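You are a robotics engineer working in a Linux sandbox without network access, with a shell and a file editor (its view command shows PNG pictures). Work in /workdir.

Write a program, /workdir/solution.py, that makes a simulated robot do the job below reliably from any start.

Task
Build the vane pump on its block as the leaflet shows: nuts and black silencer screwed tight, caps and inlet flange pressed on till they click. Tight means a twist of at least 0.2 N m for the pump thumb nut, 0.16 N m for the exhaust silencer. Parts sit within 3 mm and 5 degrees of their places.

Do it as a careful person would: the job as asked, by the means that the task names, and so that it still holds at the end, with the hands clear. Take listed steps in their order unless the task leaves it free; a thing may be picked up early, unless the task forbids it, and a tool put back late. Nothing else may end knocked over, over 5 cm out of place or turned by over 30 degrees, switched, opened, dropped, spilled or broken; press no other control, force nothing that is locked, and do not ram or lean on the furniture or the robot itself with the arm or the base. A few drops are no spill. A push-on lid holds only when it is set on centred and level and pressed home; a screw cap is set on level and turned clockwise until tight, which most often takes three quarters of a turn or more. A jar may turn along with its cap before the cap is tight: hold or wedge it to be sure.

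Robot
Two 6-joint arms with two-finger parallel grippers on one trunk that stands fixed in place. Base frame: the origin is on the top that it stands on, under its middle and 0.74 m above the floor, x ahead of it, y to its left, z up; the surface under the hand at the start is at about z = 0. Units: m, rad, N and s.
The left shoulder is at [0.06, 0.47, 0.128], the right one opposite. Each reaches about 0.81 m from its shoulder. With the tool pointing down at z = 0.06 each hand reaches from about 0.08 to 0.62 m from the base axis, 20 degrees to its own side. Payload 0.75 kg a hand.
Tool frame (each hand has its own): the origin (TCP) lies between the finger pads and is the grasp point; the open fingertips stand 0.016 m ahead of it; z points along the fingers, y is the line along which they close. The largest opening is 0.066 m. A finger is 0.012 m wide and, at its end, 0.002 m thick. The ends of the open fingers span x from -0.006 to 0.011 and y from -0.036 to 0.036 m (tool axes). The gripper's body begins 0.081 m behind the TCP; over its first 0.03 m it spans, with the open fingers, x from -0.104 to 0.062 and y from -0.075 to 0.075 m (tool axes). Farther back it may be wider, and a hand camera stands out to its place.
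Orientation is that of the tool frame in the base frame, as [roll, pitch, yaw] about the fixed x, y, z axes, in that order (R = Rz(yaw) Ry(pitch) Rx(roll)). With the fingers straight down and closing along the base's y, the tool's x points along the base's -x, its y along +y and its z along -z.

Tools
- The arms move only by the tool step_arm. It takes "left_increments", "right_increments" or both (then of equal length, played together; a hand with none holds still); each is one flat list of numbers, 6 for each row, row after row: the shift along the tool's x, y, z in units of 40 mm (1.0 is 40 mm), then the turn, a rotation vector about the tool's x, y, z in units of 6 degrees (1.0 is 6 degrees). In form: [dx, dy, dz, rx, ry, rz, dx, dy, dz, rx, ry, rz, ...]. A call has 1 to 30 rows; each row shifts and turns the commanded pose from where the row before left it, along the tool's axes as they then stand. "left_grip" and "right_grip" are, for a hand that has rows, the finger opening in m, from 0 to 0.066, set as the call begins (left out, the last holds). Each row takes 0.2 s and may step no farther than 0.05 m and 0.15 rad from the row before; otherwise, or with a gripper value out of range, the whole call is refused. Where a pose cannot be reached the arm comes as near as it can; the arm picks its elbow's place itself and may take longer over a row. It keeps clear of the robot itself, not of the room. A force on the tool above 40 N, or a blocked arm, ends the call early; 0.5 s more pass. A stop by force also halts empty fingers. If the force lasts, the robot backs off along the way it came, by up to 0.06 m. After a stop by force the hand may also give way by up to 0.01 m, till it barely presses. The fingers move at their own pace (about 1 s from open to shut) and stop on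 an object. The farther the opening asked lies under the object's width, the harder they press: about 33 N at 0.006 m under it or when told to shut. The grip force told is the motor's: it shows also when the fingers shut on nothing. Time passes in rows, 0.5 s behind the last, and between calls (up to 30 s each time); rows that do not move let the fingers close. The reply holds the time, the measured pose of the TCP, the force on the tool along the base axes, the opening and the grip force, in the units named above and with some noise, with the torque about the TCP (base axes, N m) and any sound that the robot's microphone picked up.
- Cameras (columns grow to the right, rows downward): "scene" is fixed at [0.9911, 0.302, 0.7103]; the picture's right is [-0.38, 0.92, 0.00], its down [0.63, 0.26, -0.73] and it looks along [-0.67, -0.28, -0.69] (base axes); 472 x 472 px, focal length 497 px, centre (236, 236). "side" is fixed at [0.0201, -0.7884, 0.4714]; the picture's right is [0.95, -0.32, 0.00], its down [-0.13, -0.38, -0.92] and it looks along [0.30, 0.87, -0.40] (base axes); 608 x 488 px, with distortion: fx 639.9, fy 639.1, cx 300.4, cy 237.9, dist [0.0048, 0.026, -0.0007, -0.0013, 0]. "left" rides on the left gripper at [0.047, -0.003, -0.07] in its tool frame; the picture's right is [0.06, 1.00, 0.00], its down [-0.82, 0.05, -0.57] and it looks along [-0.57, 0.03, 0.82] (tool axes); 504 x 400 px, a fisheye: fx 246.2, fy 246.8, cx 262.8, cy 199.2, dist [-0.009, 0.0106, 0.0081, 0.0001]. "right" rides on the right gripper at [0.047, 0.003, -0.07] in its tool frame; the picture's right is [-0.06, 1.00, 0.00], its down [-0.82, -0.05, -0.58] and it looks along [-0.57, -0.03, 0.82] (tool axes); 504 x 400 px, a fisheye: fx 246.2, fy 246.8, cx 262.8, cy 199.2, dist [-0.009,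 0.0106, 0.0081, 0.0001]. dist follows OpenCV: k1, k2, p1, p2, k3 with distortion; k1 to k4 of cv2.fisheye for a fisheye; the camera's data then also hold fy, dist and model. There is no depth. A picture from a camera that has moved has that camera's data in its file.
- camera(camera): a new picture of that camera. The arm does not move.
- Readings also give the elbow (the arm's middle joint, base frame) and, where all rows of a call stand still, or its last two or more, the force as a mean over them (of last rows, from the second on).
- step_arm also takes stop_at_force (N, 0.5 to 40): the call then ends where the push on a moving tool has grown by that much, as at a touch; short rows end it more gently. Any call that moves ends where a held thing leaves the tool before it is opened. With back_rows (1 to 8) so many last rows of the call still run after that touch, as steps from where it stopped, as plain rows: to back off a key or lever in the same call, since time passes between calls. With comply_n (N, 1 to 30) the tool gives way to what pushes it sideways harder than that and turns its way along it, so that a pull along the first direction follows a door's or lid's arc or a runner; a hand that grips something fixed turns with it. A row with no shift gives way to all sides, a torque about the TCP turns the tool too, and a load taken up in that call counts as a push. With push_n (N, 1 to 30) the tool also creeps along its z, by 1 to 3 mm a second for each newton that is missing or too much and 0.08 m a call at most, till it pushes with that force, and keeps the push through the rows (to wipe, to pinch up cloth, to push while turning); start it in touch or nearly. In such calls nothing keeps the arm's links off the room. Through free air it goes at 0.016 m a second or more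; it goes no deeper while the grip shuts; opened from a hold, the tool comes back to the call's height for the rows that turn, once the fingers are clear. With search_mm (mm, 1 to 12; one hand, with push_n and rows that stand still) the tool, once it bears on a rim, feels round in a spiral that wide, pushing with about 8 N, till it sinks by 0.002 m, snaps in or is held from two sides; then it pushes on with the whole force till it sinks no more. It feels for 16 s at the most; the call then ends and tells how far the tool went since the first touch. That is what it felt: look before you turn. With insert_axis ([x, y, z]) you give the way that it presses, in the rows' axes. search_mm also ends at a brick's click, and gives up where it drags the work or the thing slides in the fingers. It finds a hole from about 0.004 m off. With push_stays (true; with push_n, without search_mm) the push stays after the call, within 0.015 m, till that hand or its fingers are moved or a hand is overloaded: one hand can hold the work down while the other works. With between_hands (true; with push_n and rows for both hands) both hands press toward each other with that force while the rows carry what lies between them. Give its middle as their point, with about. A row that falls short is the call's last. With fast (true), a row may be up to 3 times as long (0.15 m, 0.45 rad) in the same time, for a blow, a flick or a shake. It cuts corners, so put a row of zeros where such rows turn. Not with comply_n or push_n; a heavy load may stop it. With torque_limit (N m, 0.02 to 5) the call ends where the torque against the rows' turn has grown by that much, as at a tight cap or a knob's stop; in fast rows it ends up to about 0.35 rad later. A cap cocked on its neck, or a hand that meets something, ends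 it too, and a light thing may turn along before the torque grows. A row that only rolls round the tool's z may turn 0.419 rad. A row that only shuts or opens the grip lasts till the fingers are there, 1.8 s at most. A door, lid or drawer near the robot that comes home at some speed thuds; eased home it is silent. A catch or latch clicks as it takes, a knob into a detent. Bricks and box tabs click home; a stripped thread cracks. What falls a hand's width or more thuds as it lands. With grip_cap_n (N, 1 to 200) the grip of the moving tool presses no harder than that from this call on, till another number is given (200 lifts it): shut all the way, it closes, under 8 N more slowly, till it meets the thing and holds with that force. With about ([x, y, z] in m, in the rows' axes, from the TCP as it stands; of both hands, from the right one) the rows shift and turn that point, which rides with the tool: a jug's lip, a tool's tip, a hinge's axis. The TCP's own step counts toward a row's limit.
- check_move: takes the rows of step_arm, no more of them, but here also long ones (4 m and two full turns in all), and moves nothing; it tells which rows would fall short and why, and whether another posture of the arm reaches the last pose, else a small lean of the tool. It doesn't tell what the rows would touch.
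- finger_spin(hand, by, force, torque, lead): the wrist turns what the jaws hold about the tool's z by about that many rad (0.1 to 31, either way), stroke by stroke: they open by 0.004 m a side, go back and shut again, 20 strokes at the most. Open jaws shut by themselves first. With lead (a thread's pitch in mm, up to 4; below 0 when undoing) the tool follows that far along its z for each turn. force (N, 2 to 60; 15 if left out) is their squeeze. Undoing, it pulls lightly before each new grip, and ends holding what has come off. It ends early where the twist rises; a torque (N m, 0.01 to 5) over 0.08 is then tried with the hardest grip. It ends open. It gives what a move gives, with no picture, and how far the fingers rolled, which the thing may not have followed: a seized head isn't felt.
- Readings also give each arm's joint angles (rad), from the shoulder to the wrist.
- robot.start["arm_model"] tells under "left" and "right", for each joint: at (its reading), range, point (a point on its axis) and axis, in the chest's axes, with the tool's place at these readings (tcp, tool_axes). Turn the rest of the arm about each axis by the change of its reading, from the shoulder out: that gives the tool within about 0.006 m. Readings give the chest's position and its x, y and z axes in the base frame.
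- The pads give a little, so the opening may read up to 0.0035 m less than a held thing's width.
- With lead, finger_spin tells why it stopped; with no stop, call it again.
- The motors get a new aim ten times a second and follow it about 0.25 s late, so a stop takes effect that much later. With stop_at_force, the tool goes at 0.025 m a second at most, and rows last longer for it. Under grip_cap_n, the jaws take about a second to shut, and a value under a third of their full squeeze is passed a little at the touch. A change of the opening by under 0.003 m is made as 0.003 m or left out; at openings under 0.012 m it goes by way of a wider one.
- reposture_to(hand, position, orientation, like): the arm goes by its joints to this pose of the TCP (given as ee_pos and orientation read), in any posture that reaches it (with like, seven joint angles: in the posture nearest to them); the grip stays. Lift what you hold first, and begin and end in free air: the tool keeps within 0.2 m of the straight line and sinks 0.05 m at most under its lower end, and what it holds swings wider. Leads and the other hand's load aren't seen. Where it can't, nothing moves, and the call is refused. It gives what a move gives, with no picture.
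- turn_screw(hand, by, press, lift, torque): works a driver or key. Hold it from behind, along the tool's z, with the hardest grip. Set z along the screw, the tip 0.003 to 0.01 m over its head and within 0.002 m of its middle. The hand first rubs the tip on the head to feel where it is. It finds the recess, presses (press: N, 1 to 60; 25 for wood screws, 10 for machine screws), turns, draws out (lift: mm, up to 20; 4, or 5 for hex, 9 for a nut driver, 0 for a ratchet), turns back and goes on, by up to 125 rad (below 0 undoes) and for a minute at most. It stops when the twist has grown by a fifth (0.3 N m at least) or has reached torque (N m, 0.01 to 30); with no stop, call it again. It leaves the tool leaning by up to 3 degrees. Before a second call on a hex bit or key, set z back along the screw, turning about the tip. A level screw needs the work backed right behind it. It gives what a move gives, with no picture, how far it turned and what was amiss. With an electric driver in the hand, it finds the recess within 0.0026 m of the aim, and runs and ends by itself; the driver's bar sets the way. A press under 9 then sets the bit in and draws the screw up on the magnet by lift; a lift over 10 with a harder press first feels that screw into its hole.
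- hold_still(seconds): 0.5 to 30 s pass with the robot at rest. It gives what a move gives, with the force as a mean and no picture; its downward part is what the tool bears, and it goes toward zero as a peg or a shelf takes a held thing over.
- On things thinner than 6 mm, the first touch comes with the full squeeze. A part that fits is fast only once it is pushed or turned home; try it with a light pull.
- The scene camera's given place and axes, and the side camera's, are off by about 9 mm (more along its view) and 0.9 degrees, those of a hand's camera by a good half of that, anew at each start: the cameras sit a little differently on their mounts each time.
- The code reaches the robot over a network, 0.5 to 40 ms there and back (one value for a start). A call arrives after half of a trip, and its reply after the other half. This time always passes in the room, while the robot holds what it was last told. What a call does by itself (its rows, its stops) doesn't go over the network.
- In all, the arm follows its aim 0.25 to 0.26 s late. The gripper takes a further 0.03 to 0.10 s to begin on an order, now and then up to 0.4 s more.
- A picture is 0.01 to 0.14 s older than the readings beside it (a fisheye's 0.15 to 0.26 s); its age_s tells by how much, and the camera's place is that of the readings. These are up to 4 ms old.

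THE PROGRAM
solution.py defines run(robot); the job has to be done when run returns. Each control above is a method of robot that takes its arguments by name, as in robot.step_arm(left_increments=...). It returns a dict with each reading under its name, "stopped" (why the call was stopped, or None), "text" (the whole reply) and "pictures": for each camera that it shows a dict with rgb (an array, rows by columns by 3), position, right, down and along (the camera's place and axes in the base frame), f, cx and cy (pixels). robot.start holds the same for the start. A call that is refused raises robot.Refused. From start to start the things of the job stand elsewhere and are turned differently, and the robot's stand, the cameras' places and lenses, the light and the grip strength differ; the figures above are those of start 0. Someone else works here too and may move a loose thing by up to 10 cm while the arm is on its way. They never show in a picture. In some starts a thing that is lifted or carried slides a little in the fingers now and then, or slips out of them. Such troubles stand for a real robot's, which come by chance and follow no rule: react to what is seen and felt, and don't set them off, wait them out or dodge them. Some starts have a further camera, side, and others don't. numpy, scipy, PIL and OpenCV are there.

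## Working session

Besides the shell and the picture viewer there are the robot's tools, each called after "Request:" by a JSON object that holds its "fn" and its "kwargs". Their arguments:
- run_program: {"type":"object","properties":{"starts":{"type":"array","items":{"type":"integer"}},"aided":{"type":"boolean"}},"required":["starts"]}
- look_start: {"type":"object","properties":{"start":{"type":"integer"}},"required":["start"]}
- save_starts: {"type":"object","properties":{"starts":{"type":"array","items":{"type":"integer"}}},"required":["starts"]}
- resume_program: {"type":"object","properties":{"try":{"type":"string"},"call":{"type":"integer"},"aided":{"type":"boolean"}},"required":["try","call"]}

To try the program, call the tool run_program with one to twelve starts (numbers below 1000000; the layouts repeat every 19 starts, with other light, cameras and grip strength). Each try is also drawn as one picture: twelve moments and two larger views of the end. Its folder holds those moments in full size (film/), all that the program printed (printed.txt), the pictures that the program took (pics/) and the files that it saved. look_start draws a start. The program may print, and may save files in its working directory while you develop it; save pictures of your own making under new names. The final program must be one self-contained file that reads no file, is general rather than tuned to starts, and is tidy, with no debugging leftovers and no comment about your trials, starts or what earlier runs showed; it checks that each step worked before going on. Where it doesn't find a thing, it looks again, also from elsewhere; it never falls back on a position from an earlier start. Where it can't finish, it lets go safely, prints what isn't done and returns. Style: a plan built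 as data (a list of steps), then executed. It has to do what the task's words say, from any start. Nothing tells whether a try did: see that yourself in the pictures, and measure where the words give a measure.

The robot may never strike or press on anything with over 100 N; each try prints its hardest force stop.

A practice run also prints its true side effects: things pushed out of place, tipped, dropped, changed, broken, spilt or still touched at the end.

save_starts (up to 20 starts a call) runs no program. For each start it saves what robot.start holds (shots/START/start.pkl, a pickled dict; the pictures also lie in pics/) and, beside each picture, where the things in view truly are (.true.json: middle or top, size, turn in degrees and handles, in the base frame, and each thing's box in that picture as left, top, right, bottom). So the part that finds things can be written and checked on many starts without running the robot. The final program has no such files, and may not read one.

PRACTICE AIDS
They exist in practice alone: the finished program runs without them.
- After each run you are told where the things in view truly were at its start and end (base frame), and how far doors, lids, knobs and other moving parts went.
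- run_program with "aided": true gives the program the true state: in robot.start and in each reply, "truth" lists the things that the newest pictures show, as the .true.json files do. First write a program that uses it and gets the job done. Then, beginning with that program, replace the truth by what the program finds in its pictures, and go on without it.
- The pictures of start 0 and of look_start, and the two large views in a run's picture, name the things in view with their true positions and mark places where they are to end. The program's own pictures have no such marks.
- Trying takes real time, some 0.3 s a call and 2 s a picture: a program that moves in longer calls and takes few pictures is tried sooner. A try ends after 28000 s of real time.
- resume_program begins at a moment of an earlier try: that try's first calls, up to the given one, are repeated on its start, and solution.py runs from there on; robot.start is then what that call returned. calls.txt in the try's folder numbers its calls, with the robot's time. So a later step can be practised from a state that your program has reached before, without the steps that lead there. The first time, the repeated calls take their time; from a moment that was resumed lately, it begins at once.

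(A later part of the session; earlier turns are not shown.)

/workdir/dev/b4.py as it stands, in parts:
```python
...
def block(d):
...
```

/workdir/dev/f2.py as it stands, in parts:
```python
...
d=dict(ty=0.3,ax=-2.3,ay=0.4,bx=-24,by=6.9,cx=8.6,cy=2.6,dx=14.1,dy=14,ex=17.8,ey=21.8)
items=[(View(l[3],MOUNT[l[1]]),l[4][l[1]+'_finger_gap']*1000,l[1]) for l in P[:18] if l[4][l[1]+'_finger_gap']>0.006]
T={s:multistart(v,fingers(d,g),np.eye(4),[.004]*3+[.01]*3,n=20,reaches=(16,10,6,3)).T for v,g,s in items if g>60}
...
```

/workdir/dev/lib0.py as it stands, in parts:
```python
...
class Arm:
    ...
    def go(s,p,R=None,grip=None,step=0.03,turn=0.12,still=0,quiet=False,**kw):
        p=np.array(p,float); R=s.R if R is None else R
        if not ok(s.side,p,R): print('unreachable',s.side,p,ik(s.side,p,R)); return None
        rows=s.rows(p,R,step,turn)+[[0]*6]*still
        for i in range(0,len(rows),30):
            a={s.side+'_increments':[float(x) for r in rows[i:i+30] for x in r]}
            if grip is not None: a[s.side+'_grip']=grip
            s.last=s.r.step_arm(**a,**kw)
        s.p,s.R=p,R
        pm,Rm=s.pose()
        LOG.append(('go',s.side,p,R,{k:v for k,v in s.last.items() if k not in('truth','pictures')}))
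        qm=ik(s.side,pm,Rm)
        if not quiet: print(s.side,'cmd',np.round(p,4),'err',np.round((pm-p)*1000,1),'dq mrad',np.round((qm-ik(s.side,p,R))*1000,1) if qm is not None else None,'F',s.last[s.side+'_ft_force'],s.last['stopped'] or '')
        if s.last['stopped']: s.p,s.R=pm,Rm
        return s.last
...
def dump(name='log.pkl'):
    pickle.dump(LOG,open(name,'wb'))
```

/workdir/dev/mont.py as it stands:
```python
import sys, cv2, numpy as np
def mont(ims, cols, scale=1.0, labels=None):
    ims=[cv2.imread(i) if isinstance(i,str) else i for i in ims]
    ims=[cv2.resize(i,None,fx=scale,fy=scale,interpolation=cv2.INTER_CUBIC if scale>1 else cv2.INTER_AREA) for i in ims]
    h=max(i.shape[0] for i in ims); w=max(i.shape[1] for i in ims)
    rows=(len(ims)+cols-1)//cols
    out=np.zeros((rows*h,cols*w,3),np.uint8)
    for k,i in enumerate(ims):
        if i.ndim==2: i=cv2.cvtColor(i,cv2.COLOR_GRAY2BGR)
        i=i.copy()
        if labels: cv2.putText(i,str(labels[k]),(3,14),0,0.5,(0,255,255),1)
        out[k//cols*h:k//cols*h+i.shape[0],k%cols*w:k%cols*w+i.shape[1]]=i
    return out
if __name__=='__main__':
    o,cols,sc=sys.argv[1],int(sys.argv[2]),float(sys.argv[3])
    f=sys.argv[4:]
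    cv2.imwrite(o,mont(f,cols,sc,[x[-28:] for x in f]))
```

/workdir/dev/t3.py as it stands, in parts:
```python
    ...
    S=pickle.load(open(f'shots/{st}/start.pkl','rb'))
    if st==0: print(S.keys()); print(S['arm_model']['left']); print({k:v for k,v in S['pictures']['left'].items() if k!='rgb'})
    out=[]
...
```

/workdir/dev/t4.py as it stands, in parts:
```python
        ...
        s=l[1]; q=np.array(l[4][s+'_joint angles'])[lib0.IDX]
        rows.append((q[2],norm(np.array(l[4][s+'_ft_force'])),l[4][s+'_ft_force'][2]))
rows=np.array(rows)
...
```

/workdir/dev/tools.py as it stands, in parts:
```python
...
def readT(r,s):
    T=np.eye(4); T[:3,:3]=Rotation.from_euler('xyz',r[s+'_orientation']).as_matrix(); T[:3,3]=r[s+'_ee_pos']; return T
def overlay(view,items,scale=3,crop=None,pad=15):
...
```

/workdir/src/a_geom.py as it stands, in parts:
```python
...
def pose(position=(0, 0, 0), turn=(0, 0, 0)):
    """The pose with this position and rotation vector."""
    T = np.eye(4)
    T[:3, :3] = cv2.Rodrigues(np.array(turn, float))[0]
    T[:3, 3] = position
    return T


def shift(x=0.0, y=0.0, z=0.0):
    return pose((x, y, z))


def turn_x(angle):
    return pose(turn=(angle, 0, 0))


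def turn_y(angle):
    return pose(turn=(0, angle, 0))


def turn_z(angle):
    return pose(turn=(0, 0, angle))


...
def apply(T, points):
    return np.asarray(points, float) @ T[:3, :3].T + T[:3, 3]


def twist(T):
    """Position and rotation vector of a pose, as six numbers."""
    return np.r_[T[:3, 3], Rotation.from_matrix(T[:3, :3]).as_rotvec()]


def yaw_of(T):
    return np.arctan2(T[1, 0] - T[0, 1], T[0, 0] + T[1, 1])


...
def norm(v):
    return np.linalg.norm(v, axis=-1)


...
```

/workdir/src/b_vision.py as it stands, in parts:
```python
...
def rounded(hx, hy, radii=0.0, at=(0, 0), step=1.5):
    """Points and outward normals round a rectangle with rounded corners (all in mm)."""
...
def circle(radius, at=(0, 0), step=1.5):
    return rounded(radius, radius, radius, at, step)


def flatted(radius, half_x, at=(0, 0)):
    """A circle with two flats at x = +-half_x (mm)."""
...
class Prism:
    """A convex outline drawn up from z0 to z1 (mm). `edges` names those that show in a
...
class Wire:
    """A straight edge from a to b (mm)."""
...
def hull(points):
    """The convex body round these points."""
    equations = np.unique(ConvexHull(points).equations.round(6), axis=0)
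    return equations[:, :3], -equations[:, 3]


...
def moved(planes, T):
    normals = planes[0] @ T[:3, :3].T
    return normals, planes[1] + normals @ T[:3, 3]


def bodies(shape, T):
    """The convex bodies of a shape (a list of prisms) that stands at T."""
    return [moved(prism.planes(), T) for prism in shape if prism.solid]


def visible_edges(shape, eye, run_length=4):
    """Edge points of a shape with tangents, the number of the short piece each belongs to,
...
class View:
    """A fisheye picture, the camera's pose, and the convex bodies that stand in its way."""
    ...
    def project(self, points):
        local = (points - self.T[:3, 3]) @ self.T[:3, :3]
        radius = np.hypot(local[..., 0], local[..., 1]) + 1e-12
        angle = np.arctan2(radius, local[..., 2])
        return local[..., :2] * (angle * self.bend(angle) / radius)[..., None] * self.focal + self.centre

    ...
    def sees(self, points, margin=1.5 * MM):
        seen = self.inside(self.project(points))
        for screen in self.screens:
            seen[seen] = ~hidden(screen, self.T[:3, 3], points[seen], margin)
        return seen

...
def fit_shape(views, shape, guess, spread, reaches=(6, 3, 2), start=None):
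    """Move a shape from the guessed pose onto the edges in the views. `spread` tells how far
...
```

```bash
cd /workdir; cat > src/c_parts.py <<'EOF'


# ---------------------------------------------------------------- the pump (sizes in mm)

PAD_X, PAD_TOP, STUD_TOP, SHAFT_TOP = 29.2, 32.0, 111.3, 117.3
STUD_Y, SHAFT_Y, BORE_Y = 42.0, 6.0, 9.0
PORT_X, PORT_Y, PORT_FOOT = -43.0, 51.1, 30.6
RACK_X, RACK_TOP = -120.9, 8.6

BLOCK = [
    Prism(rounded(70.5, 100.7, step=2.5), 0, 3.9, "t"),
    Prism(rounded(65, 73.75, 4, step=2.5), 3.9, 24.2, "t"),
    Prism(rounded(63.6, 72.8, 4, step=2.5), 3.9, 4.9, "b"),
    Prism(rounded(28.75, 54.9, [20.6, 20.6, 7.2, 7.2], (PAD_X, 0), step=2), 24.2, PAD_TOP, "t"),
    Prism(rounded(14.15, 70, 0, (RACK_X, 0), step=2.5), 0, RACK_TOP, "t"),
    Prism(flatted(5.9, 3.9, (PAD_X, SHAFT_Y)), PAD_TOP, 114.5, "bs"),
    Prism(flatted(4.0, 2.7, (PAD_X, SHAFT_Y)), 114.5, SHAFT_TOP, "t"),
    *[prism for y in (STUD_Y, -STUD_Y) for prism in (
        Prism(circle(2.9, (PAD_X, y)), PAD_TOP, 101.5, "s"),
        Prism(circle(2.15, (PAD_X, y)), 101.5, STUD_TOP, "ts"))],
    *[prism for y, radius, top in ((PORT_Y, 6.0, 40.8), (0, 3.5, 40.8), (-PORT_Y, 3.7, 36.6)) for prism in (
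        Prism(circle(12, (PORT_X, y)), 24.2, PORT_FOOT, "t"),
        Prism(circle(radius, (PORT_X, y)), PORT_FOOT, top))]]


def plate_shape(height, bore, bore_y):
    holes = [circle(3.6, (0, STUD_Y)), circle(3.6, (0, -STUD_Y)), circle(bore, (0, bore_y))]
    return [Prism(rounded(28, 54, [20, 20, 6, 6]), 0, height), *[Prism(hole, 0, height, "th") for hole in holes]]


def rotor_shape(height):
    slots = [rounded(8.25, 2.3, 0, (x, 0), step=1) for x in (15.75, -15.75)]
    holes = [flatted(6.3, 4.2), *[slot[np.abs(slot[:, 0]) < 17.6 * MM] for slot in slots]]
    return [Prism(circle(18), 0, height), *[Prism(hole, 0, height, "th") for hole in holes]]


def vane_shape(height):
    return [Prism(rounded(6.5, 2, step=1), 0, height)]


def cap_shape(radius, height):
    return [Prism(circle(radius), 0, height - 1.5), Prism(circle(radius - 1.5), height - 1.5, height, "t")]


class Kind:
    """A kind of part. Its frame lies in the middle of its foot; `period` is the turn after
    which it looks the same (0 if round), `width` what the fingers close on."""

    def __init__(self, name, shape, width, period):
        self.name, self.shape, self.width, self.period = name, shape, width * MM, period
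        self.height = max(prism.z1 for prism in shape)
        self.radius = max(prism.support.max() for prism in shape if prism.solid)


TALL_ROTOR = Kind("tall rotor", rotor_shape(30), 36, np.pi)
SHORT_ROTOR = Kind("short rotor", rotor_shape(20), 36, np.pi)
TALL_STATOR = Kind("tall stator", plate_shape(30, 22.5, BORE_Y), 56, 2 * np.pi)
SHORT_STATOR = Kind("short stator", plate_shape(20, 22.5, BORE_Y), 56, 2 * np.pi)
DIVIDING_PLATE = Kind("dividing plate", plate_shape(10, 7, SHAFT_Y), 56, 2 * np.pi)
END_PLATE = Kind("end plate", plate_shape(12, 7, SHAFT_Y), 56, 2 * np.pi)
BROWN_VANE = Kind("brown vane", vane_shape(29), 4, np.pi)
BLACK_VANE = Kind("black vane", vane_shape(19), 4, np.pi)
NUT = Kind("pump thumb nut", [Prism(circle(13), 8, 18), Prism(circle(8), 0, 8, "bs"),
                              Prism(circle(3.5), 0, 18, "th")], 26, 0)
SILENCER = Kind("exhaust silencer", [Prism(circle(16), 8.5, 37.5), Prism(circle(10.7), 0, 8.5, "bs"),
                                     Prism(circle(12.3), 37.5, 40, "t")], 32, 0)
SHAFT_CAP = Kind("shaft cap", cap_shape(11, 17), 22, 0)
BALLAST_CAP = Kind("ballast cap", cap_shape(10, 18), 20, 0)
FLANGE = Kind("inlet flange", [Prism(circle(15), 27, 30), Prism(circle(10.5), 0, 27, "bs"),
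                               Prism(circle(7.5), 0, 30, "th")], 30, 0)


# ---------------------------------------------------------------- the hand (tool frame, mm)

DOWN = turn_y(np.pi)
FULL_GAP = 0.066
MOUNTS = {"left": pose((0.047, -0.003, -0.0692), (-0.4900, -0.4622, 1.4605)),
          "right": pose((0.0475, 0.003, -0.0705), (-0.4688, -0.4988, 1.5755))}


def box(x, y, z):
    return np.array([(a, b, c) for a in x for b in y for c in z], float)


FINGER_EDGES = [((7.2, 0, 16), (-0.6, 0, 16), 8), ((-2.2, 0.2, 14), (-23.3, 6.1, -44), 48),
                ((8.6, 2.8, 14), (13.8, 14.3, -12), 24), ((13.8, 14.3, -12), (17.35, 22.3, -30), 24)]
FINGER_CORNERS = [
    np.r_[box((-1.6, 8.2), (0, 2), (16,)), box((-11.6, 13.8), (2.8, 14.3), (-12,)),
          box((-20.5, 19), (5.3, 25), (-37,)), box((-26.5, 19), (7, 27), (-52,)), box((-24, 19), (7.5, 27), (-60,))],
    np.r_[box((19,), (6, 25), (-38,)), box((26.5,), (6, 25.5), (-46.5,)), box((28,), (7, 26.5), (-53,)),
          box((-18, 24), (7.5, 27), (-59,)), box((-18, 20), (8, 27), (-80,))]]
BODY_CORNERS = [box((-30, 25), (-75, 75), (-115, -78)), box((-106, -30), (-28, 28), (-135, -81)),
                box((20, 62), (-12, 12), (-86, -61)), box((-35, 35), (-35, 35), (-225, -115))]
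FINGER_HULLS = [(side, hull(corners * [MM, side * MM, MM])) for corners in FINGER_CORNERS for side in (1, -1)]
BODY_HULLS = [hull(corners * MM) for corners in BODY_CORNERS]


def finger_edges(gap):
    apart = np.array([0, gap / MM / 2, 0])
    return [Wire((a + apart) * (1, side, 1), (b + apart) * (1, side, 1), count)
            for a, b, count in FINGER_EDGES for side in (1, -1)]


def finger_bodies(gap):
    return [moved(planes, shift(y=side * gap / 2)) for side, planes in FINGER_HULLS]


def hand_corners(gap):
    fingers = np.concatenate(FINGER_CORNERS) * MM + [0, gap / 2, 0]
    return np.r_[fingers, fingers * [1, -1, 1], np.concatenate(BODY_CORNERS) * MM]
EOF
cat > src/d_arm.py <<'EOF'


# ---------------------------------------------------------------- the arms

SHOULDER = np.array([0.06, 0.47, 0.128])
UPPER_ARM, ELBOW_OFFSET, FOREARM, HAND = 0.3, 0.05955, 0.3, 0.1998
LOWEST = np.array([-2.2, -1.7, 0.45, -2.0, 0.25, -3.0])
HIGHEST = np.array([2.9, 1.15, 2.95, 2.0, 2.15, 3.0])


def about_z(angle):
    c, s = np.cos(angle), np.sin(angle)
    return np.array([[c, -s, 0], [s, c, 0], [0, 0, 1]])


def about_y(angle):
    c, s = np.cos(angle), np.sin(angle)
    return np.array([[c, 0, s], [0, 1, 0], [-s, 0, c]])


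def adjoint(T):
    """The matrix that takes twists in the frame T to the frame that T is given in."""
    x, y, z = T[:3, 3]
    out = np.zeros((6, 6))
    out[:3, :3] = out[3:, 3:] = T[:3, :3]
    out[:3, 3:] = np.array([[0, -z, y], [z, 0, -x], [-y, x, 0]]) @ T[:3, :3]
    return out


class Chain:
    """The six joints of one arm, as drawn."""

    def __init__(self, side):
        self.sign = -1 if side == "left" else 1
        self.shoulder = SHOULDER * [1, -self.sign, 1]

    def links(self, q):
        """The tool's pose, and a point on each joint's axis with that axis."""
        s = self.sign
        waist = about_z(s * q[0])
        upper = waist @ about_y(q[1])
        fore = upper @ about_y(q[2])
        rolled = fore @ about_z(s * q[3])
        T = np.eye(4)
        T[:3, :3] = rolled @ about_y(q[4]) @ about_z(s * q[5])
        elbow = self.shoulder + upper @ [ELBOW_OFFSET, 0, UPPER_ARM]
        wrist = elbow + fore[:, 2] * FOREARM
        T[:3, 3] = wrist + T[:3, 2] * HAND
        points = np.array([self.shoulder, self.shoulder, elbow, wrist, wrist, wrist])
        return T, points, np.array([(0, 0, s), waist[:, 1], waist[:, 1], s * fore[:, 2], rolled[:, 1], s * T[:3, 2]])

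    def tool(self, q):
        return self.links(q)[0]

    def screws(self, q):
        """The twist of each joint about the base's origin, as columns."""
        _, points, axes = self.links(q)
        return np.c_[np.cross(points, axes), axes].T

    def joints(self, T):
        """The joint angles for a pose of the tool (stretched out if it lies too far)."""
        wrist = T[:3, 3] - T[:3, 2] * HAND - self.shoulder
        azimuth, radius = np.arctan2(wrist[1], wrist[0]), np.hypot(wrist[0], wrist[1])
        upper, slant = np.hypot(ELBOW_OFFSET, UPPER_ARM), np.arctan2(ELBOW_OFFSET, UPPER_ARM)
        bend = np.arccos(np.clip((wrist @ wrist - upper ** 2 - FOREARM ** 2) / (2 * upper * FOREARM), -1, 1))
        lean = np.arctan2(radius, wrist[2]) - np.arctan2(FOREARM * np.sin(bend), upper + FOREARM * np.cos(bend))
        M = (about_z(azimuth) @ about_y(lean + bend)).T @ T[:3, :3]
        return np.array([self.sign * azimuth, lean - slant, bend + slant, self.sign * np.arctan2(M[1, 2], M[0, 2]),
                         np.arccos(np.clip(M[2, 2], -1, 1)), self.sign * np.arctan2(M[2, 1], -M[2, 0])])

    @staticmethod
    def levers(q):
        """How far the wrist stands out from the shoulder and from the elbow."""
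        fore = FOREARM * np.sin(q[1] + q[2])
        return np.array([UPPER_ARM * np.sin(q[1]) + ELBOW_OFFSET * np.cos(q[1]) + fore, fore])


class Arm:
    """One arm. Joint angles are those that the motors read; poses are true ones, by way of
    `errors`: six joint offsets, two link flexes, the base's twist and the fingers' twist."""
    ERROR_SPREAD = np.r_[[0.015] * 3, [0.05] * 3, [0.015] * 2, [0.002] * 3, [0.004] * 3, [0.0003] * 3, [0.003] * 3]
    PLAY = np.array([0.0007, 0.0008, 0.001, 0.0015, 0.0015, 0.002])

    def __init__(self, robot, side):
        self.robot, self.side, self.chain = robot, side, Chain(side)
        self.errors = np.zeros(20)
        self.mount = MOUNTS[side]
        self.read(robot.start)
        self.aim = self.q
        self.drive = np.zeros(6)
        self.sag = np.zeros(6)

    def read(self, reply):
        T = np.eye(4)
        T[:3, :3] = Rotation.from_euler("xyz", reply[self.side + "_orientation"]).as_matrix()
        T[:3, 3] = reply[self.side + "_ee_pos"]
        self.q = self.chain.joints(T)
        self.gap, self.squeeze = reply[self.side + "_finger_gap"], reply[self.side + "_finger_force"]
        self.force = np.array(reply[self.side + "_ft_force"])
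        self.reply = reply
        return reply

    # Between readings and true poses

    def offsets(self, q):
        return self.errors[:6] + np.r_[0, self.errors[6:8] * self.chain.levers(q), 0, 0, 0]

    def frames(self):
        return pose(self.errors[8:11], self.errors[11:14]), pose(self.errors[14:17], self.errors[17:20])

    def tool(self, q=None):
        q = self.q if q is None else q
        base, fingers = self.frames()
        return base @ self.chain.tool(q + self.offsets(q)) @ fingers

    def joints(self, T):
        base, fingers = self.frames()
        true = self.chain.joints(inv(base) @ T @ inv(fingers))
        return true - self.offsets(true - self.offsets(true))

    def reaches(self, T):
        q = self.joints(T)
        return (q > LOWEST).all() and (q < HIGHEST).all()

    def error_rates(self, q):
        """How each of the errors moves the hand, as twists about the base's origin."""
        screws = self.chain.screws(q + self.offsets(q))
        return np.c_[screws, screws[:, 1:3] * self.chain.levers(q), np.eye(6), adjoint(self.tool(q))]

    # Moving against the joints' friction

    def friction(self, q):
        return np.array([3.0, 6 + 32 * self.chain.levers(q)[0], 9.5, 3.5, 4.5, 3.5]) * 0.001

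    def command(self, q, drive):
        """The aim that holds the joints at q, each one about to slip the way of its drive (-1 to 1)."""
        weight = np.array([0, 63 * self.chain.levers(q)[0] - 6, 7, -1, 0.5, 0]) * 0.001
        return q - weight - self.sag + drive * self.friction(q)

    def rows(self, aims, stride):
        rows, q, T = [], self.aim, self.chain.tool(self.aim)
        for aim in aims:
            step = twist(inv(T) @ self.chain.tool(aim))
            count = int(max(norm(step[:3]) / stride, norm(step[3:]) / 0.13, np.abs(aim - q).max() / 0.13)) + 1
            for share in np.arange(1, count + 1) / count:
                between = q + (aim - q) * share
                T, before = self.chain.tool(between), T
                rows.append((twist(inv(before) @ T) / np.r_[[0.04] * 3, [6 * DEG] * 3], between))
            q = aim
        return rows

    def send(self, aims, grip=None, stride=0.042, **options):
        """Step through these aims. Tells whether the arm went all the way."""
        rows = self.rows(aims, stride)
        if grip is not None:
            options[self.side + "_grip"] = float(np.clip(grip, 0, FULL_GAP))
        for first in range(0, len(rows), 30):
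            batch = rows[first:first + 30]
            options[self.side + "_increments"] = [float(x) for row, _ in batch for x in row]
            if self.read(self.robot.step_arm(**options))["stopped"]:
                self.aim, self.drive = self.q, np.zeros(6)
                return False
            self.aim = batch[-1][1]
        return True

    def follow(self, path, relax=True, **options):
        """Move along these joint angles, taking up the friction before each joint turns back."""
        aims, q, drive = [], self.q, self.drive
        for goal in path:
            turned = np.clip(drive + (goal - q) / 0.002, -1, 1)
            if np.abs(turned - drive).max() > 0.5:
                aims.append(self.command(q, turned))
            aims.append(self.command(goal, turned))
            went, q, drive = goal - q, goal, turned
        if relax:
            aims += [aims[-1]] * 3 + [self.command(q, 0)]
        start = self.q
        if not self.send(aims, **options):
            return False
        self.drive = np.zeros(6) if relax else drive
        self.sag += 0.3 * np.clip(self.q - q, -0.01, 0.01) * (np.abs(q - start) > 0.01)
        return True

    def line(self, T, step=0.012):
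        """Joint angles along the straight way from the tool's pose to T."""
        start = self.tool()
        way = twist(inv(start) @ T)
        count = int(max(norm(way[:3]) / step, norm(way[3:]) / 0.1)) + 1
        return [self.joints(start @ pose(way[:3] * share, way[3:] * share)) for share in np.arange(1, count + 1) / count]

    def move(self, T, step=0.012, **options):
        return self.follow(self.line(T, step), **options)

    def grip(self, gap, **options):
        self.send([self.aim] * 3, grip=gap, **options)

    def restart(self):
        """Give the arm a known aim again, in free air."""
        self.aim, self.drive = self.command(self.q, 0), np.zeros(6)
        T = self.chain.tool(self.aim)
        self.read(self.robot.reposture_to(hand=self.side, position=T[:3, 3].tolist(),
                                          orientation=Rotation.from_matrix(T[:3, :3]).as_euler("xyz").tolist()))

    def picture(self):
        return self.robot.camera(camera=self.side)["pictures"][self.side]

    def view(self, picture):
        tool = self.tool()
        view = View(picture, tool @ self.mount)
        view.screens = [moved(body, tool) for body in finger_bodies(self.gap)]
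        return view

    def find_mount(self, pictures):
        """Where the camera sits on the hand, from the fingers' edges in pictures with this opening."""
        views, shape = [View(p, MOUNTS[self.side]) for p in pictures], finger_edges(self.gap)
        spread = [0.005] * 3 + [0.006] * 3
        starts = [np.eye(4)] + [pose(sign * 0.006 * axis) for axis in np.eye(3) for sign in (1, -1)]
        fit = max((fit_shape(views, shape, np.eye(4), spread, (20, 12, 6, 3, 2), start) for start in starts),
                  key=lambda fit: fit.support)
        self.mount = inv(fit.T) @ MOUNTS[self.side]
        return fit.score


class Calibration:
    """The block's place and the arms' errors, solved from pictures of the block."""

    def __init__(self, arms, block):
        self.arms, self.block = arms, block
        self.sightings = []

    def add(self, arm, view, fit):
        self.sightings.append((arm, arm.q, inv(view.T) @ fit.T, fit.covariance))

    def solve(self, rounds=4):
        prior = np.r_[Arm.ERROR_SPREAD, Arm.ERROR_SPREAD, 0.1, 0.1, 0.5] ** -2.0
        floor = np.diag(np.r_[[0.2 * MM] * 3, [0.08 * DEG] * 3] ** 2)
        for done in range(rounds):
            information = np.diag(prior)
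            pull = -prior * np.r_[self.arms[0].errors, self.arms[1].errors, 0, 0, 0]
            to_block = adjoint(inv(self.block))
            for arm, q, seen, covariance in self.sightings:
                miss = twist(inv(self.block) @ arm.tool(q) @ arm.mount @ seen)
                own = to_block @ arm.error_rates(q)
                weight = np.linalg.inv(2 * covariance + floor + (own[:, :6] * Arm.PLAY ** 2) @ own[:, :6].T)
                weight /= 1 + miss @ weight @ miss / 12
                rates = np.zeros((6, 43))
                rates[:, 20 * self.arms.index(arm):][:, :20] = own
                rates[[0, 1, 5], [40, 41, 42]] = -1
                information += rates.T @ weight @ rates
                pull -= rates.T @ weight @ miss
            self.covariance = np.linalg.inv(information)
            step = self.covariance @ pull
            for index, arm in enumerate(self.arms):
                arm.errors = arm.errors + step[20 * index:][:20]
            self.block = self.block @ shift(*step[40:42]) @ turn_z(step[42])

    def doubt(self, arm):
        """The covariance of the block's pose as this arm's camera should see it now."""
        own = adjoint(inv(self.block)) @ arm.error_rates(arm.q)
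        rates = np.zeros((6, 43))
        rates[:, 20 * self.arms.index(arm):][:, :20] = own
        rates[[0, 1, 5], [40, 41, 42]] = -1
        return (2 * rates @ self.covariance @ rates.T + 2 * (own[:, :6] * Arm.PLAY ** 2) @ own[:, :6].T
                + np.diag(np.r_[[0.5 * MM] * 3, [0.1 * DEG] * 3] ** 2))
EOF
```

```text
(no output)
```

```bash
cd /workdir; cat > dev/build.py <<'EOF'
import sys,glob,re
files=sys.argv[1].split(',')
out=''
for f in files:
    f=f if '/' in f else glob.glob(f'/workdir/src/{f}_*.py')[0]
    out+=open(f).read()
if len(sys.argv)>2:
    out=''.join(l for l in out.splitlines(True) if not l.rstrip().endswith('#DEV'))
open('/workdir/solution.py','w').write(out)
compile(out,'solution.py','exec')
print(len(out.splitlines()),'lines')
EOF
cat > dev/dbg.py <<'EOF'


import pickle,time,os
np.set_printoptions(precision=2,suppress=True,linewidth=170)
SC=np.array([1000,1000,1000,57.3,57.3,57.3])
COUNT=[0]
def overlay(view,items,scale=2):
    im=cv2.resize(view.rgb[:,:,::-1],None,fx=scale,fy=scale,interpolation=cv2.INTER_CUBIC)
    for k,(shape,T) in enumerate(items):
        pts,tg,piece,w,seen=visible_edges(shape,apply(inv(T),view.T[:3,3]))
        P=apply(T,pts[seen]); P=P[view.sees(P)]
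        for u in (view.project(P)+0.5)*scale-0.5: cv2.circle(im,(int(u[0]*16),int(u[1]*16)),8,[(0,0,255),(0,255,0),(255,0,255),(255,255,0)][k%4],-1,cv2.LINE_AA,4)
    return im
def note(tag,view,items=()):
    COUNT[0]+=1; os.makedirs('o',exist_ok=True)
    cv2.imwrite(f'o/{COUNT[0]:03d}_{tag.replace(" ","_")}.jpg',overlay(view,items),[1,88])
    pickle.dump((view.rgb,view.T,view.screens,[T for _,T in items]),open(f'o/{COUNT[0]:03d}.pkl','wb'))
    return COUNT[0]
EOF
cat > dev/x0.py <<'EOF'


def lean(yaw,pitch=0,roll=0):
    return turn_z(yaw*DEG)@turn_y(-pitch*DEG)@turn_x(roll*DEG)@DOWN
def looking(arm,target,R,dist):
    T=R.copy(); T[:3,3]=np.array(target)-R[:3,:3]@(arm.mount[:3,3]+dist*np.array([-0.3,0,0.954])); return T
def fly(arm,T,**kw):
    q=arm.joints(T); n=int(np.abs(q-arm.q).max()/0.1)+1
    assert arm.reaches(T),q
    return arm.follow([arm.q+(q-arm.q)*k/n for k in range(1,n+1)],**kw)
def truth(robot,cam='scene'):
    return robot.camera(camera=cam)['truth']
def tell(robot,name,cam='scene'):
    for t in truth(robot,cam):
        if name in t['name']: print('   TRUTH',t)
class Cell:
    def __init__(s,robot,rack):
        s.robot=robot
        s.arms=[Arm(robot,side) for side in ('left','right')]; s.L,s.R=s.arms
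        s.cal=Calibration(s.arms,shift(rack[0]-RACK_X*MM,rack[1])); s.cal.solve(1); s.stack=[]
    def setup(s,arm):
        arm.restart()
        print('mount',arm.find_mount([s.robot.start['pictures'][arm.side]]),twist(inv(MOUNTS[arm.side])@arm.mount)*SC)
        sg=-arm.chain.sign; c=apply(s.cal.block,[0,0,0.03]); first=True
        for yaw,pitch,dist in [(-45,10,0.23),(0,0,0.23),(45,10,0.23),(45,-10,0.23),(0,30,0.26),(-45,35,0.26),(-90,20,0.24),(-90,0,0.22),(-135,10,0.23),(-170,-10,0.25)]:
            T=looking(arm,c,lean(sg*yaw,pitch),dist)
            if not arm.reaches(T) or T[2,3]<0.16: print('skip',yaw,pitch); continue
            fly(arm,T); v=arm.view(arm.picture()); B=s.cal.block; cov=s.cal.doubt(arm)
            rng=np.random.default_rng(0); fs=[]
            for k in range(20 if first else 4):
                w=rng.multivariate_normal(np.zeros(6),np.diag([.01]*3+[.03]*3)**2 if first else cov)*0.6*(k>0)
                fs.append(fit_shape([v],BLOCK,B,cov,(12,6,3,2),start=B@pose(w[:3],w[3:])))
            f=max(fs,key=lambda f:f.support); first=False
            print('cal',yaw,pitch,round(f.score,2),twist(inv(B)@f.T)*SC,'pos err',twist(inv(T)@arm.tool())*SC,note('cal',v,[(BLOCK,f.T)]))
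            if f.score>0.45: s.cal.add(arm,v,f); s.cal.solve()
        print(arm.errors[:6]*57.3,arm.errors[6:]*1000,twist(s.cal.block)*SC)
    def locate(s,arm,v,tag='block'):
        B=s.cal.block
        for k,T in s.stack: v.screens+=bodies(k.shape,B@T)
        f=fit_shape([v],BLOCK,B,s.cal.doubt(arm),(5,3,2,2))
        print('  block',round(f.score,2),round(f.support),twist(inv(B@shift(0.03,0,0.11))@f.T@shift(0.03,0,0.11))*SC,note(tag,v,[(BLOCK,f.T)]))
        return f
    def find(s,arm,kind,T0,spread=(.006,.006,.003,.01,.01,.05),n=10):
        v=arm.view(arm.picture()); rng=np.random.default_rng(0); fs=[]
        for k in range(n):
            w=rng.normal(size=6)*spread*0.7*(k>0)
            fs.append(fit_shape([v],kind.shape,T0,spread,(12,6,3,2),start=T0@pose(w[:3],w[3:])))
        f=max(fs,key=lambda f:f.support)
        print('  find',kind.name,round(f.score,2),twist(inv(T0)@f.T)*SC,note('find',v,[(kind.shape,f.T)]))
        return f.T
    def inhand(s,arm,kind,G,pic=None):
        v=arm.view(pic or arm.picture()); tool=arm.tool()
        f=fit_shape([v],kind.shape,tool@G,(.002,.002,.002,.04,.04,.04),(10,6,3,2,2))
        print('  inhand',round(f.score,2),twist(inv(tool@G)@f.T)*SC,note('inhand',v,[(kind.shape,f.T)]))
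        return inv(tool)@f.T
def settle(arm,T,tol=0.0004,tries=6,about=np.eye(4)):
    for k in range(tries):
        arm.move(T); e=twist(inv(T@about)@arm.tool()@about)
        print('    settle',e*SC)
        if norm(e[:2])<tol and abs(e[2])<2*tol: break
def grasp_pose(part,height,yaw,pitch=0):
    "tool pose with the fingertips' middle at this height on the part's axis"
    return part@shift(z=height)@lean(yaw,pitch)@shift(-0.0033,0,-0.016)
EOF
cat > dev/x1.py <<'EOF'
def run(robot):
    C=Cell(robot,(0.24,0.05)); L,R=C.arms
    R.restart(); fly(R,shift(0.25,-0.35,0.25)@lean(30))
    C.setup(L)
    P=shift(0.231,0.293)@turn_z((-158+90)*DEG)
    fly(L,shift(0.25,0.25,0.22)@lean(-60))
    fly(L,looking(L,P[:3,3]+[0,0,0.02],P@lean(0),0.17))
    P=C.find(L,TALL_ROTOR,P)
    P=shift(*P[:3,3])@turn_z(yaw_of(P))
    settle(L,grasp_pose(P,0.045,0))
    P=C.find(L,TALL_ROTOR,P,n=3); P=shift(*P[:3,3])@turn_z(yaw_of(P))
    for h in (0.027,0.022,0.015,0.008):
        settle(L,grasp_pose(P,h,0),tries=2)
        L.grip(0.0); L.grip(0.0); print(h,'gap',L.gap,L.squeeze)
        G=C.inhand(L,TALL_ROTOR,inv(L.tool())@P); print(twist(G)*SC)
        L.grip(0.05); L.grip(0.05)
EOF
python3 dev/build.py a,b,c,d,dev/dbg.py,dev/x0.py,dev/x1.py
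```

```text
820 lines
```

Request:
{"fn": "run_program", "kwargs": {"starts": [0], "aided": true}}

```text
start 0: the program ran to its end; ended at 93 s after 60 calls; force stops 0; side effects: none; picture: runs/008_start0/film.png
truly, at the start (base frame, m): tall rotor middle [0.231, 0.293, 0.015], turned -158.0 degrees; tall stator middle [0.141, 0.097, 0.015], turned -82.0 degrees; dividing plate middle [0.441, 0.218, 0.005], turned 93.0 degrees; short rotor middle [0.236, -0.108, 0.01], turned -94.0 degrees; short stator middle [0.48, -0.156, 0.01], turned -164.0 degrees; end plate middle [0.288, -0.252, 0.006], turned 28.0 degrees; brown vane middle [0.24, 0.104, 0.019], turned -90.0 degrees; brown vane middle [0.24, 0.068, 0.019], turned -90.0 degrees; black vane middle [0.24, 0.032, 0.014], turned -90.0 degrees; black vane middle [0.24, -0.004, 0.014], turned -90.0 degrees; pump thumb nut middle [0.388, -0.211, 0.009], turned -166.0 degrees; pump thumb nut middle [0.321, -0.16, 0.009], turned -79.0 degrees; shaft cap middle [0.41, -0.283, 0.009], turned -96.0 degrees; inlet flange middle [0.264, 0.212, 0.015], turned 2.0 degrees; ballast cap middle [0.643, 0.255, 0.009], turned 42.0 degrees; exhaust silencer middle [0.521, -0.073, 0.016], turned 153.0 degrees
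truly, at the end (base frame, m): tall rotor middle [0.232, 0.293, 0.015], turned -158.0 degrees; tall stator middle [0.141, 0.097, 0.015], turned -82.0 degrees; dividing plate middle [0.441, 0.218, 0.005], turned 93.0 degrees; short rotor middle [0.236, -0.108, 0.01], turned -94.0 degrees; short stator middle [0.48, -0.156, 0.01], turned -164.0 degrees; end plate middle [0.288, -0.252, 0.006], turned 28.0 degrees; brown vane middle [0.24, 0.104, 0.019], turned -90.0 degrees; brown vane middle [0.24, 0.068, 0.019], turned -90.0 degrees; black vane middle [0.24, 0.032, 0.014], turned -90.0 degrees; black vane middle [0.24, -0.004, 0.014], turned -90.0 degrees; pump thumb nut middle [0.388, -0.211, 0.009], turned -166.0 degrees; pump thumb nut middle [0.321, -0.16, 0.009], turned -79.0 degrees; shaft cap middle [0.41, -0.283, 0.009], turned -96.0 degrees; inlet flange middle [0.264, 0.212, 0.015], turned 2.0 degrees; ballast cap middle [0.643, 0.255, 0.009], turned 42.0 degrees; exhaust silencer middle [0.521, -0.073, 0.016], turned 153.0 degrees
ount 0.9712940274300867 [-1.55  0.8   7.54 -0.02  0.18 -0.11]
cal -45 10 0.68 [-1.98  8.9  -1.77  0.31  1.82  4.03] pos err [ 0.08 -0.65  0.04  0.21 -0.08  0.01] 1
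cal 0 0 0.66 [ 0.54  2.69  1.    0.84 -0.66  0.12] pos err [ 0.71 -0.77 -0.5   0.08  0.22  0.27] 2
cal 45 10 0.69 [ 0.33  0.09 -0.19  0.04  0.13  0.04] pos err [ 0.38  0.46 -0.55 -0.11 -0.05 -0.11] 3
cal 45 -10 0.74 [ 0.6  -0.23  1.88  0.02  0.11  0.  ] pos err [-0.04  0.33 -1.97  0.36 -0.13  0.08] 4
cal 0 30 0.75 [ 0.15 -0.8   1.16 -0.03 -0.28 -0.15] pos err [ 0.83 -0.03  0.75  0.14  0.07 -0.03] 5
cal -45 35 0.75 [-0.42  0.26 -0.73 -0.13  0.02 -0.11] pos err [ 0.96 -1.23  2.09 -0.09  0.24  0.26] 6
cal -90 20 0.72 [ 0.9   0.    0.04 -0.05 -0.07  0.04] pos err [0.71 0.06 0.19 0.08 0.04 0.07] 7
cal -90 0 0.76 [ 1.02 -0.94 -0.56 -0.01 -0.06 -0.29] pos err [-0.77  0.72 -1.17 -0.27 -0.14 -0.05] 8
cal -135 10 0.75 [-0.11  0.47 -0.38  0.12  0.02  0.01] pos err [ 0.23 -0.37 -0.96  0.03 -0.19  0.02] 9
cal -170 -10 0.72 [ 0.73  0.23 -0.63  0.05  0.    0.09] pos err [ 0.05 -0.6  -1.45 -0.22 -0.08  0.21] 10
[-0.    0.21 -0.36 -0.57 -1.47 -3.81] [ 0.81 -0.26  0.    0.   -1.    0.53  0.43  0.   -0.06  0.01  0.07  1.09  1.71  0.23] [368.52  50.94   0.     0.     0.     0.08]
  find tall rotor 0.86 [ 1.15  6.15  2.45 -0.13 -0.11  0.48] 11
    settle [ 2.37 -1.68  1.13  0.14  0.35  0.12]
    settle [-2.11  0.24  0.09 -0.12 -0.15  0.13]
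    settle [-1.2  -0.14  0.31 -0.05  0.07  0.13]
    settle [-0.88  0.44 -0.82 -0.13 -0.15  0.13]
    settle [-0.49  0.61 -0.71 -0.   -0.04 -0.22]
    settle [-0.55  1.03 -0.62 -0.02 -0.15  0.24]
  find tall rotor 0.8 [ 0.24  0.81 -0.84  0.05 -0.01  0.05] 12
    settle [-0.11  0.25  0.47 -0.07  0.24 -0.19]
0.027 gap 0.0 24.4
  inhand 0.2 [ 1.2   1.3   0.44 -1.47  1.74  0.94] 13
[   3.3     0.74   43.42   -1.16 -178.21   -2.52]
    settle [-0.74  0.2   0.16 -0.04 -0.17 -0.18]
    settle [-0.53  0.18  0.16 -0.1  -0.16  0.05]
0.022 gap 0.036 33.2
  inhand 0.66 [ 0.26  0.33 -0.72 -0.02  0.04 -0.07] 14
[   3.64   -0.09   38.55   -0.06 -179.81   -0.02]
    settle [ 0.85  0.19  0.31 -0.07  0.07  0.  ]
    settle [-2.41  1.01 -1.64 -0.17 -0.44  0.  ]
0.015 gap 0.036 33.2
  inhand 0.66 [ 0.17  1.16 -0.55  0.29 -0.03 -0.23] 15
[   5.69    0.01   33.15    0.   -179.6     0.27]
    settle [-0.36  0.44  0.17  0.06  0.11 -0.16]
    settle [-0.9   0.43  0.25  0.04 -0.06  0.13]
0.008 gap 0.036 32.9
  inhand 0.69 [ 0.32  0.71 -0.67  0.41 -0.21 -0.37] 16
[  4.21   0.05  24.42  -0.2  179.85  -0.52]
```

```bash
cd /workdir; cat > dev/so.py <<'EOF'
import cv2,sys,glob
sys.path.insert(0,'/workdir/dev')
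from mont import mont
run,sel,cols,sc=sys.argv[1],sys.argv[2],int(sys.argv[3]),float(sys.argv[4])
run=glob.glob(f'/workdir/runs/{run}*')[0]
idx=eval(f'list(range(1000))[{sel}]') if ':' in sel else eval(f'[{sel}]')
crop=eval(sys.argv[5]) if len(sys.argv)>5 else None
fs=[f for i in idx for f in glob.glob(f'{run}/o/{i:03d}_*.jpg')]
ims=[cv2.imread(f) for f in fs]
if crop: ims=[i[2*crop[1]:2*crop[3],2*crop[0]:2*crop[2]] for i in ims]
cv2.imwrite('/workdir/v/a.png',mont([i.copy() for i in ims],cols,sc,[f.split('/')[-1][:-4] for f in fs]))
EOF
python3 dev/so.py 008 11:17 3 1 "(110,20,420,280)"
```

```text
(no output)
```

View /workdir/v/a.png

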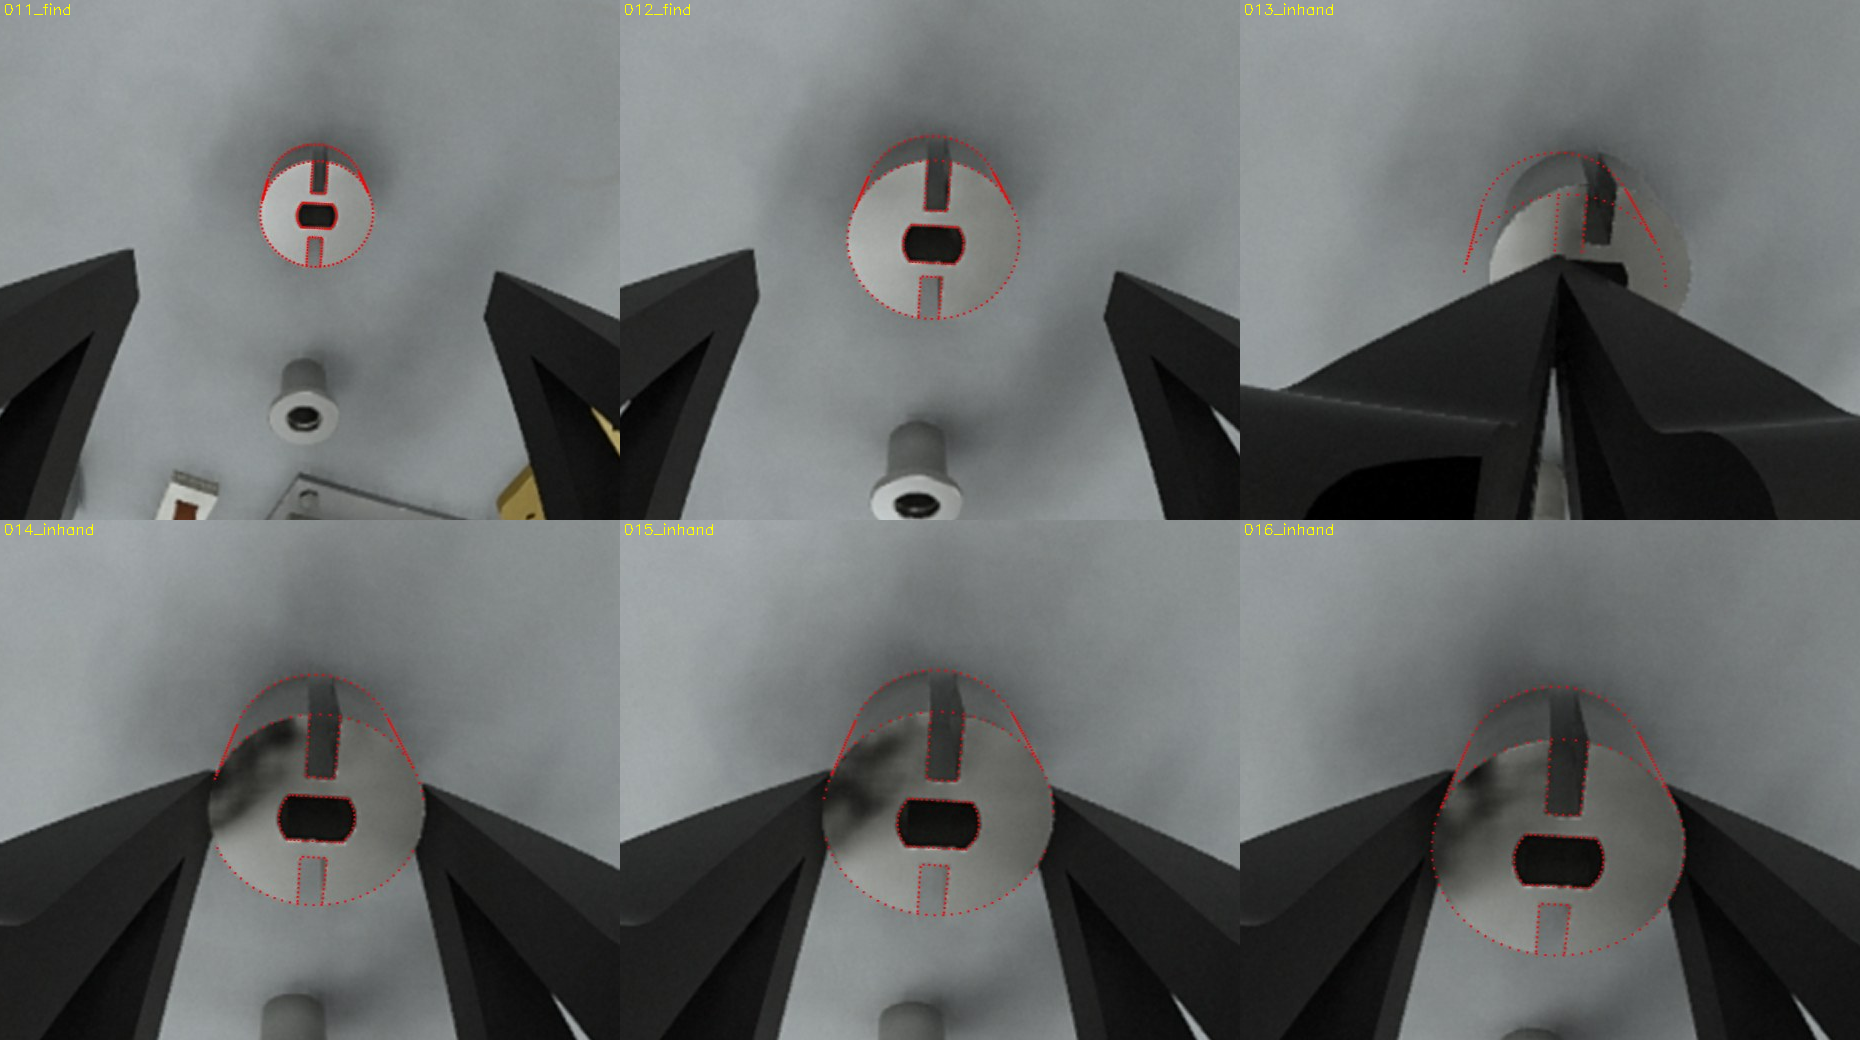

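```bash
cd /workdir; cat > dev/x1.py <<'EOF'
def run(robot):
    C=Cell(robot,(0.24,0.05)); L,R=C.arms
    R.restart(); fly(R,shift(0.25,-0.35,0.25)@lean(30)); L.restart()
    fly(L,shift(0.3,0.12,0.17)@lean(-90))
    out=[]
    def log(tag):
        out.append((tag,L.aim.copy(),L.q.copy(),np.array(L.reply['left_joint angles'])[[0,1,3,4,5,6]],L.force,L.reply['time_s']))
    q0=L.q.copy()
    for j,amp,n in ((0,0.0005,40),(1,0.0007,40),(2,0.001,40),(4,0.001,40)):
        d=np.eye(6)[j]
        L.follow([q0-d*0.03]); L.follow([q0],relax=False); log('start')
        for k in range(8): L.send([L.aim]); log('still')
        for k in range(n): L.send([L.aim+d*amp]); log('step%d'%j)
        L.send([L.command(L.q,0)]); log('relax')
        for k in range(5): L.send([L.aim]); log('rest')
    pickle.dump(out,open('out.pkl','wb'))
EOF
python3 dev/build.py a,b,c,d,dev/dbg.py,dev/x0.py,dev/x1.py
```

```text
820 lines
```

Request:
{"fn": "run_program", "kwargs": {"starts": [0], "aided": true}}

```text
start 0: the program ran to its end; ended at 173 s after 228 calls; force stops 0; side effects: none; picture: runs/009_start0/film.png
truly, at the start (base frame, m): tall rotor middle [0.231, 0.293, 0.015], turned -158.0 degrees; tall stator middle [0.141, 0.097, 0.015], turned -82.0 degrees; dividing plate middle [0.441, 0.218, 0.005], turned 93.0 degrees; short rotor middle [0.236, -0.108, 0.01], turned -94.0 degrees; short stator middle [0.48, -0.156, 0.01], turned -164.0 degrees; end plate middle [0.288, -0.252, 0.006], turned 28.0 degrees; brown vane middle [0.24, 0.104, 0.019], turned -90.0 degrees; brown vane middle [0.24, 0.068, 0.019], turned -90.0 degrees; black vane middle [0.24, 0.032, 0.014], turned -90.0 degrees; black vane middle [0.24, -0.004, 0.014], turned -90.0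 degrees; pump thumb nut middle [0.388, -0.211, 0.009], turned -166.0 degrees; pump thumb nut middle [0.321, -0.16, 0.009], turned -79.0 degrees; shaft cap middle [0.41, -0.283, 0.009], turned -96.0 degrees; inlet flange middle [0.264, 0.212, 0.015], turned 2.0 degrees; ballast cap middle [0.643, 0.255, 0.009], turned 42.0 degrees; exhaust silencer middle [0.521, -0.073, 0.016], turned 153.0 degrees
truly, at the end (base frame, m): tall rotor middle [0.231, 0.293, 0.015], turned -158.0 degrees; tall stator middle [0.141, 0.097, 0.015], turned -82.0 degrees; dividing plate middle [0.441, 0.218, 0.005], turned 93.0 degrees; short rotor middle [0.236, -0.108, 0.01], turned -94.0 degrees; short stator middle [0.48, -0.156, 0.01], turned -164.0 degrees; end plate middle [0.288, -0.252, 0.006], turned 28.0 degrees; brown vane middle [0.24, 0.104, 0.019], turned -90.0 degrees; brown vane middle [0.24, 0.068, 0.019], turned -90.0 degrees; black vane middle [0.24, 0.032, 0.014], turned -90.0 degrees; black vane middle [0.24, -0.004, 0.014], turned -90.0 degrees; pump thumb nut middle [0.388, -0.211, 0.009], turned -166.0 degrees; pump thumb nut middle [0.321, -0.16, 0.009], turned -79.0 degrees; shaft cap middle [0.41, -0.283, 0.009], turned -96.0 degrees; inlet flange middle [0.264, 0.212, 0.015], turned 2.0 degrees; ballast cap middle [0.643, 0.255, 0.009], turned 42.0 degrees; exhaust silencer middle [0.521, -0.073, 0.016], turned 153.0 degrees
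```

```bash
cd /workdir; cat > dev/plot.py <<'EOF'
import numpy as np,cv2
COL=[(0,0,255),(0,160,0),(255,0,0),(0,160,200),(200,0,200),(150,150,0),(0,0,0),(120,120,120)]
def plot(series,w=1800,h=300,title='',lim=None,x=None):
    im=np.full((h,w,3),255,np.uint8); a=np.concatenate([np.ravel(s) for s in series]); lo,hi=lim or (a.min(),a.max()); hi=hi+1e-9
    st=10**np.floor(np.log10((hi-lo)/2.5)); st*=1 if (hi-lo)/st<12 else 2
    Y=lambda v:int(h-10-(v-lo)/(hi-lo)*(h-20))
    for v in np.arange(np.ceil(lo/st)*st,hi,st): cv2.line(im,(40,Y(v)),(w,Y(v)),(225,225,225)); cv2.putText(im,'%g'%round(v,4),(0,Y(v)+4),0,0.4,(0,0,0))
    for k,s in enumerate(series):
        xs=np.arange(len(s)) if x is None else np.array(x); P=np.array([(45+(xx-xs.min())*(w-50)/max(np.ptp(xs),1e-9),Y(v)) for xx,v in zip(xs,s)],np.int32)
        cv2.polylines(im,[P],False,COL[k%8],1,cv2.LINE_AA)
        for p in P: cv2.circle(im,tuple(map(int,p)),2,COL[k%8],-1)
    cv2.putText(im,title,(60,15),0,0.5,(0,0,0)); return im
EOF
python3 - <<'EOF'
import pickle,glob,sys,numpy as np,cv2
sys.path.insert(0,'/workdir/dev')
from plot import plot
o=pickle.load(open(sorted(glob.glob('/workdir/runs/009*/out.pkl'))[-1],'rb'))
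A=np.array([x[1] for x in o]); Q=np.array([x[2] for x in o]); J=np.array([x[3] for x in o])
cv2.imwrite('/workdir/v/a.png',np.vstack([plot([(A[:,j]-Q[0,j])*1000,(Q[:,j]-Q[0,j])*1000,(J[:,j]-Q[0,j])*1000],h=250,title='joint %d'%j) for j in range(6)]))
EOF
```

```text
(no output)
```

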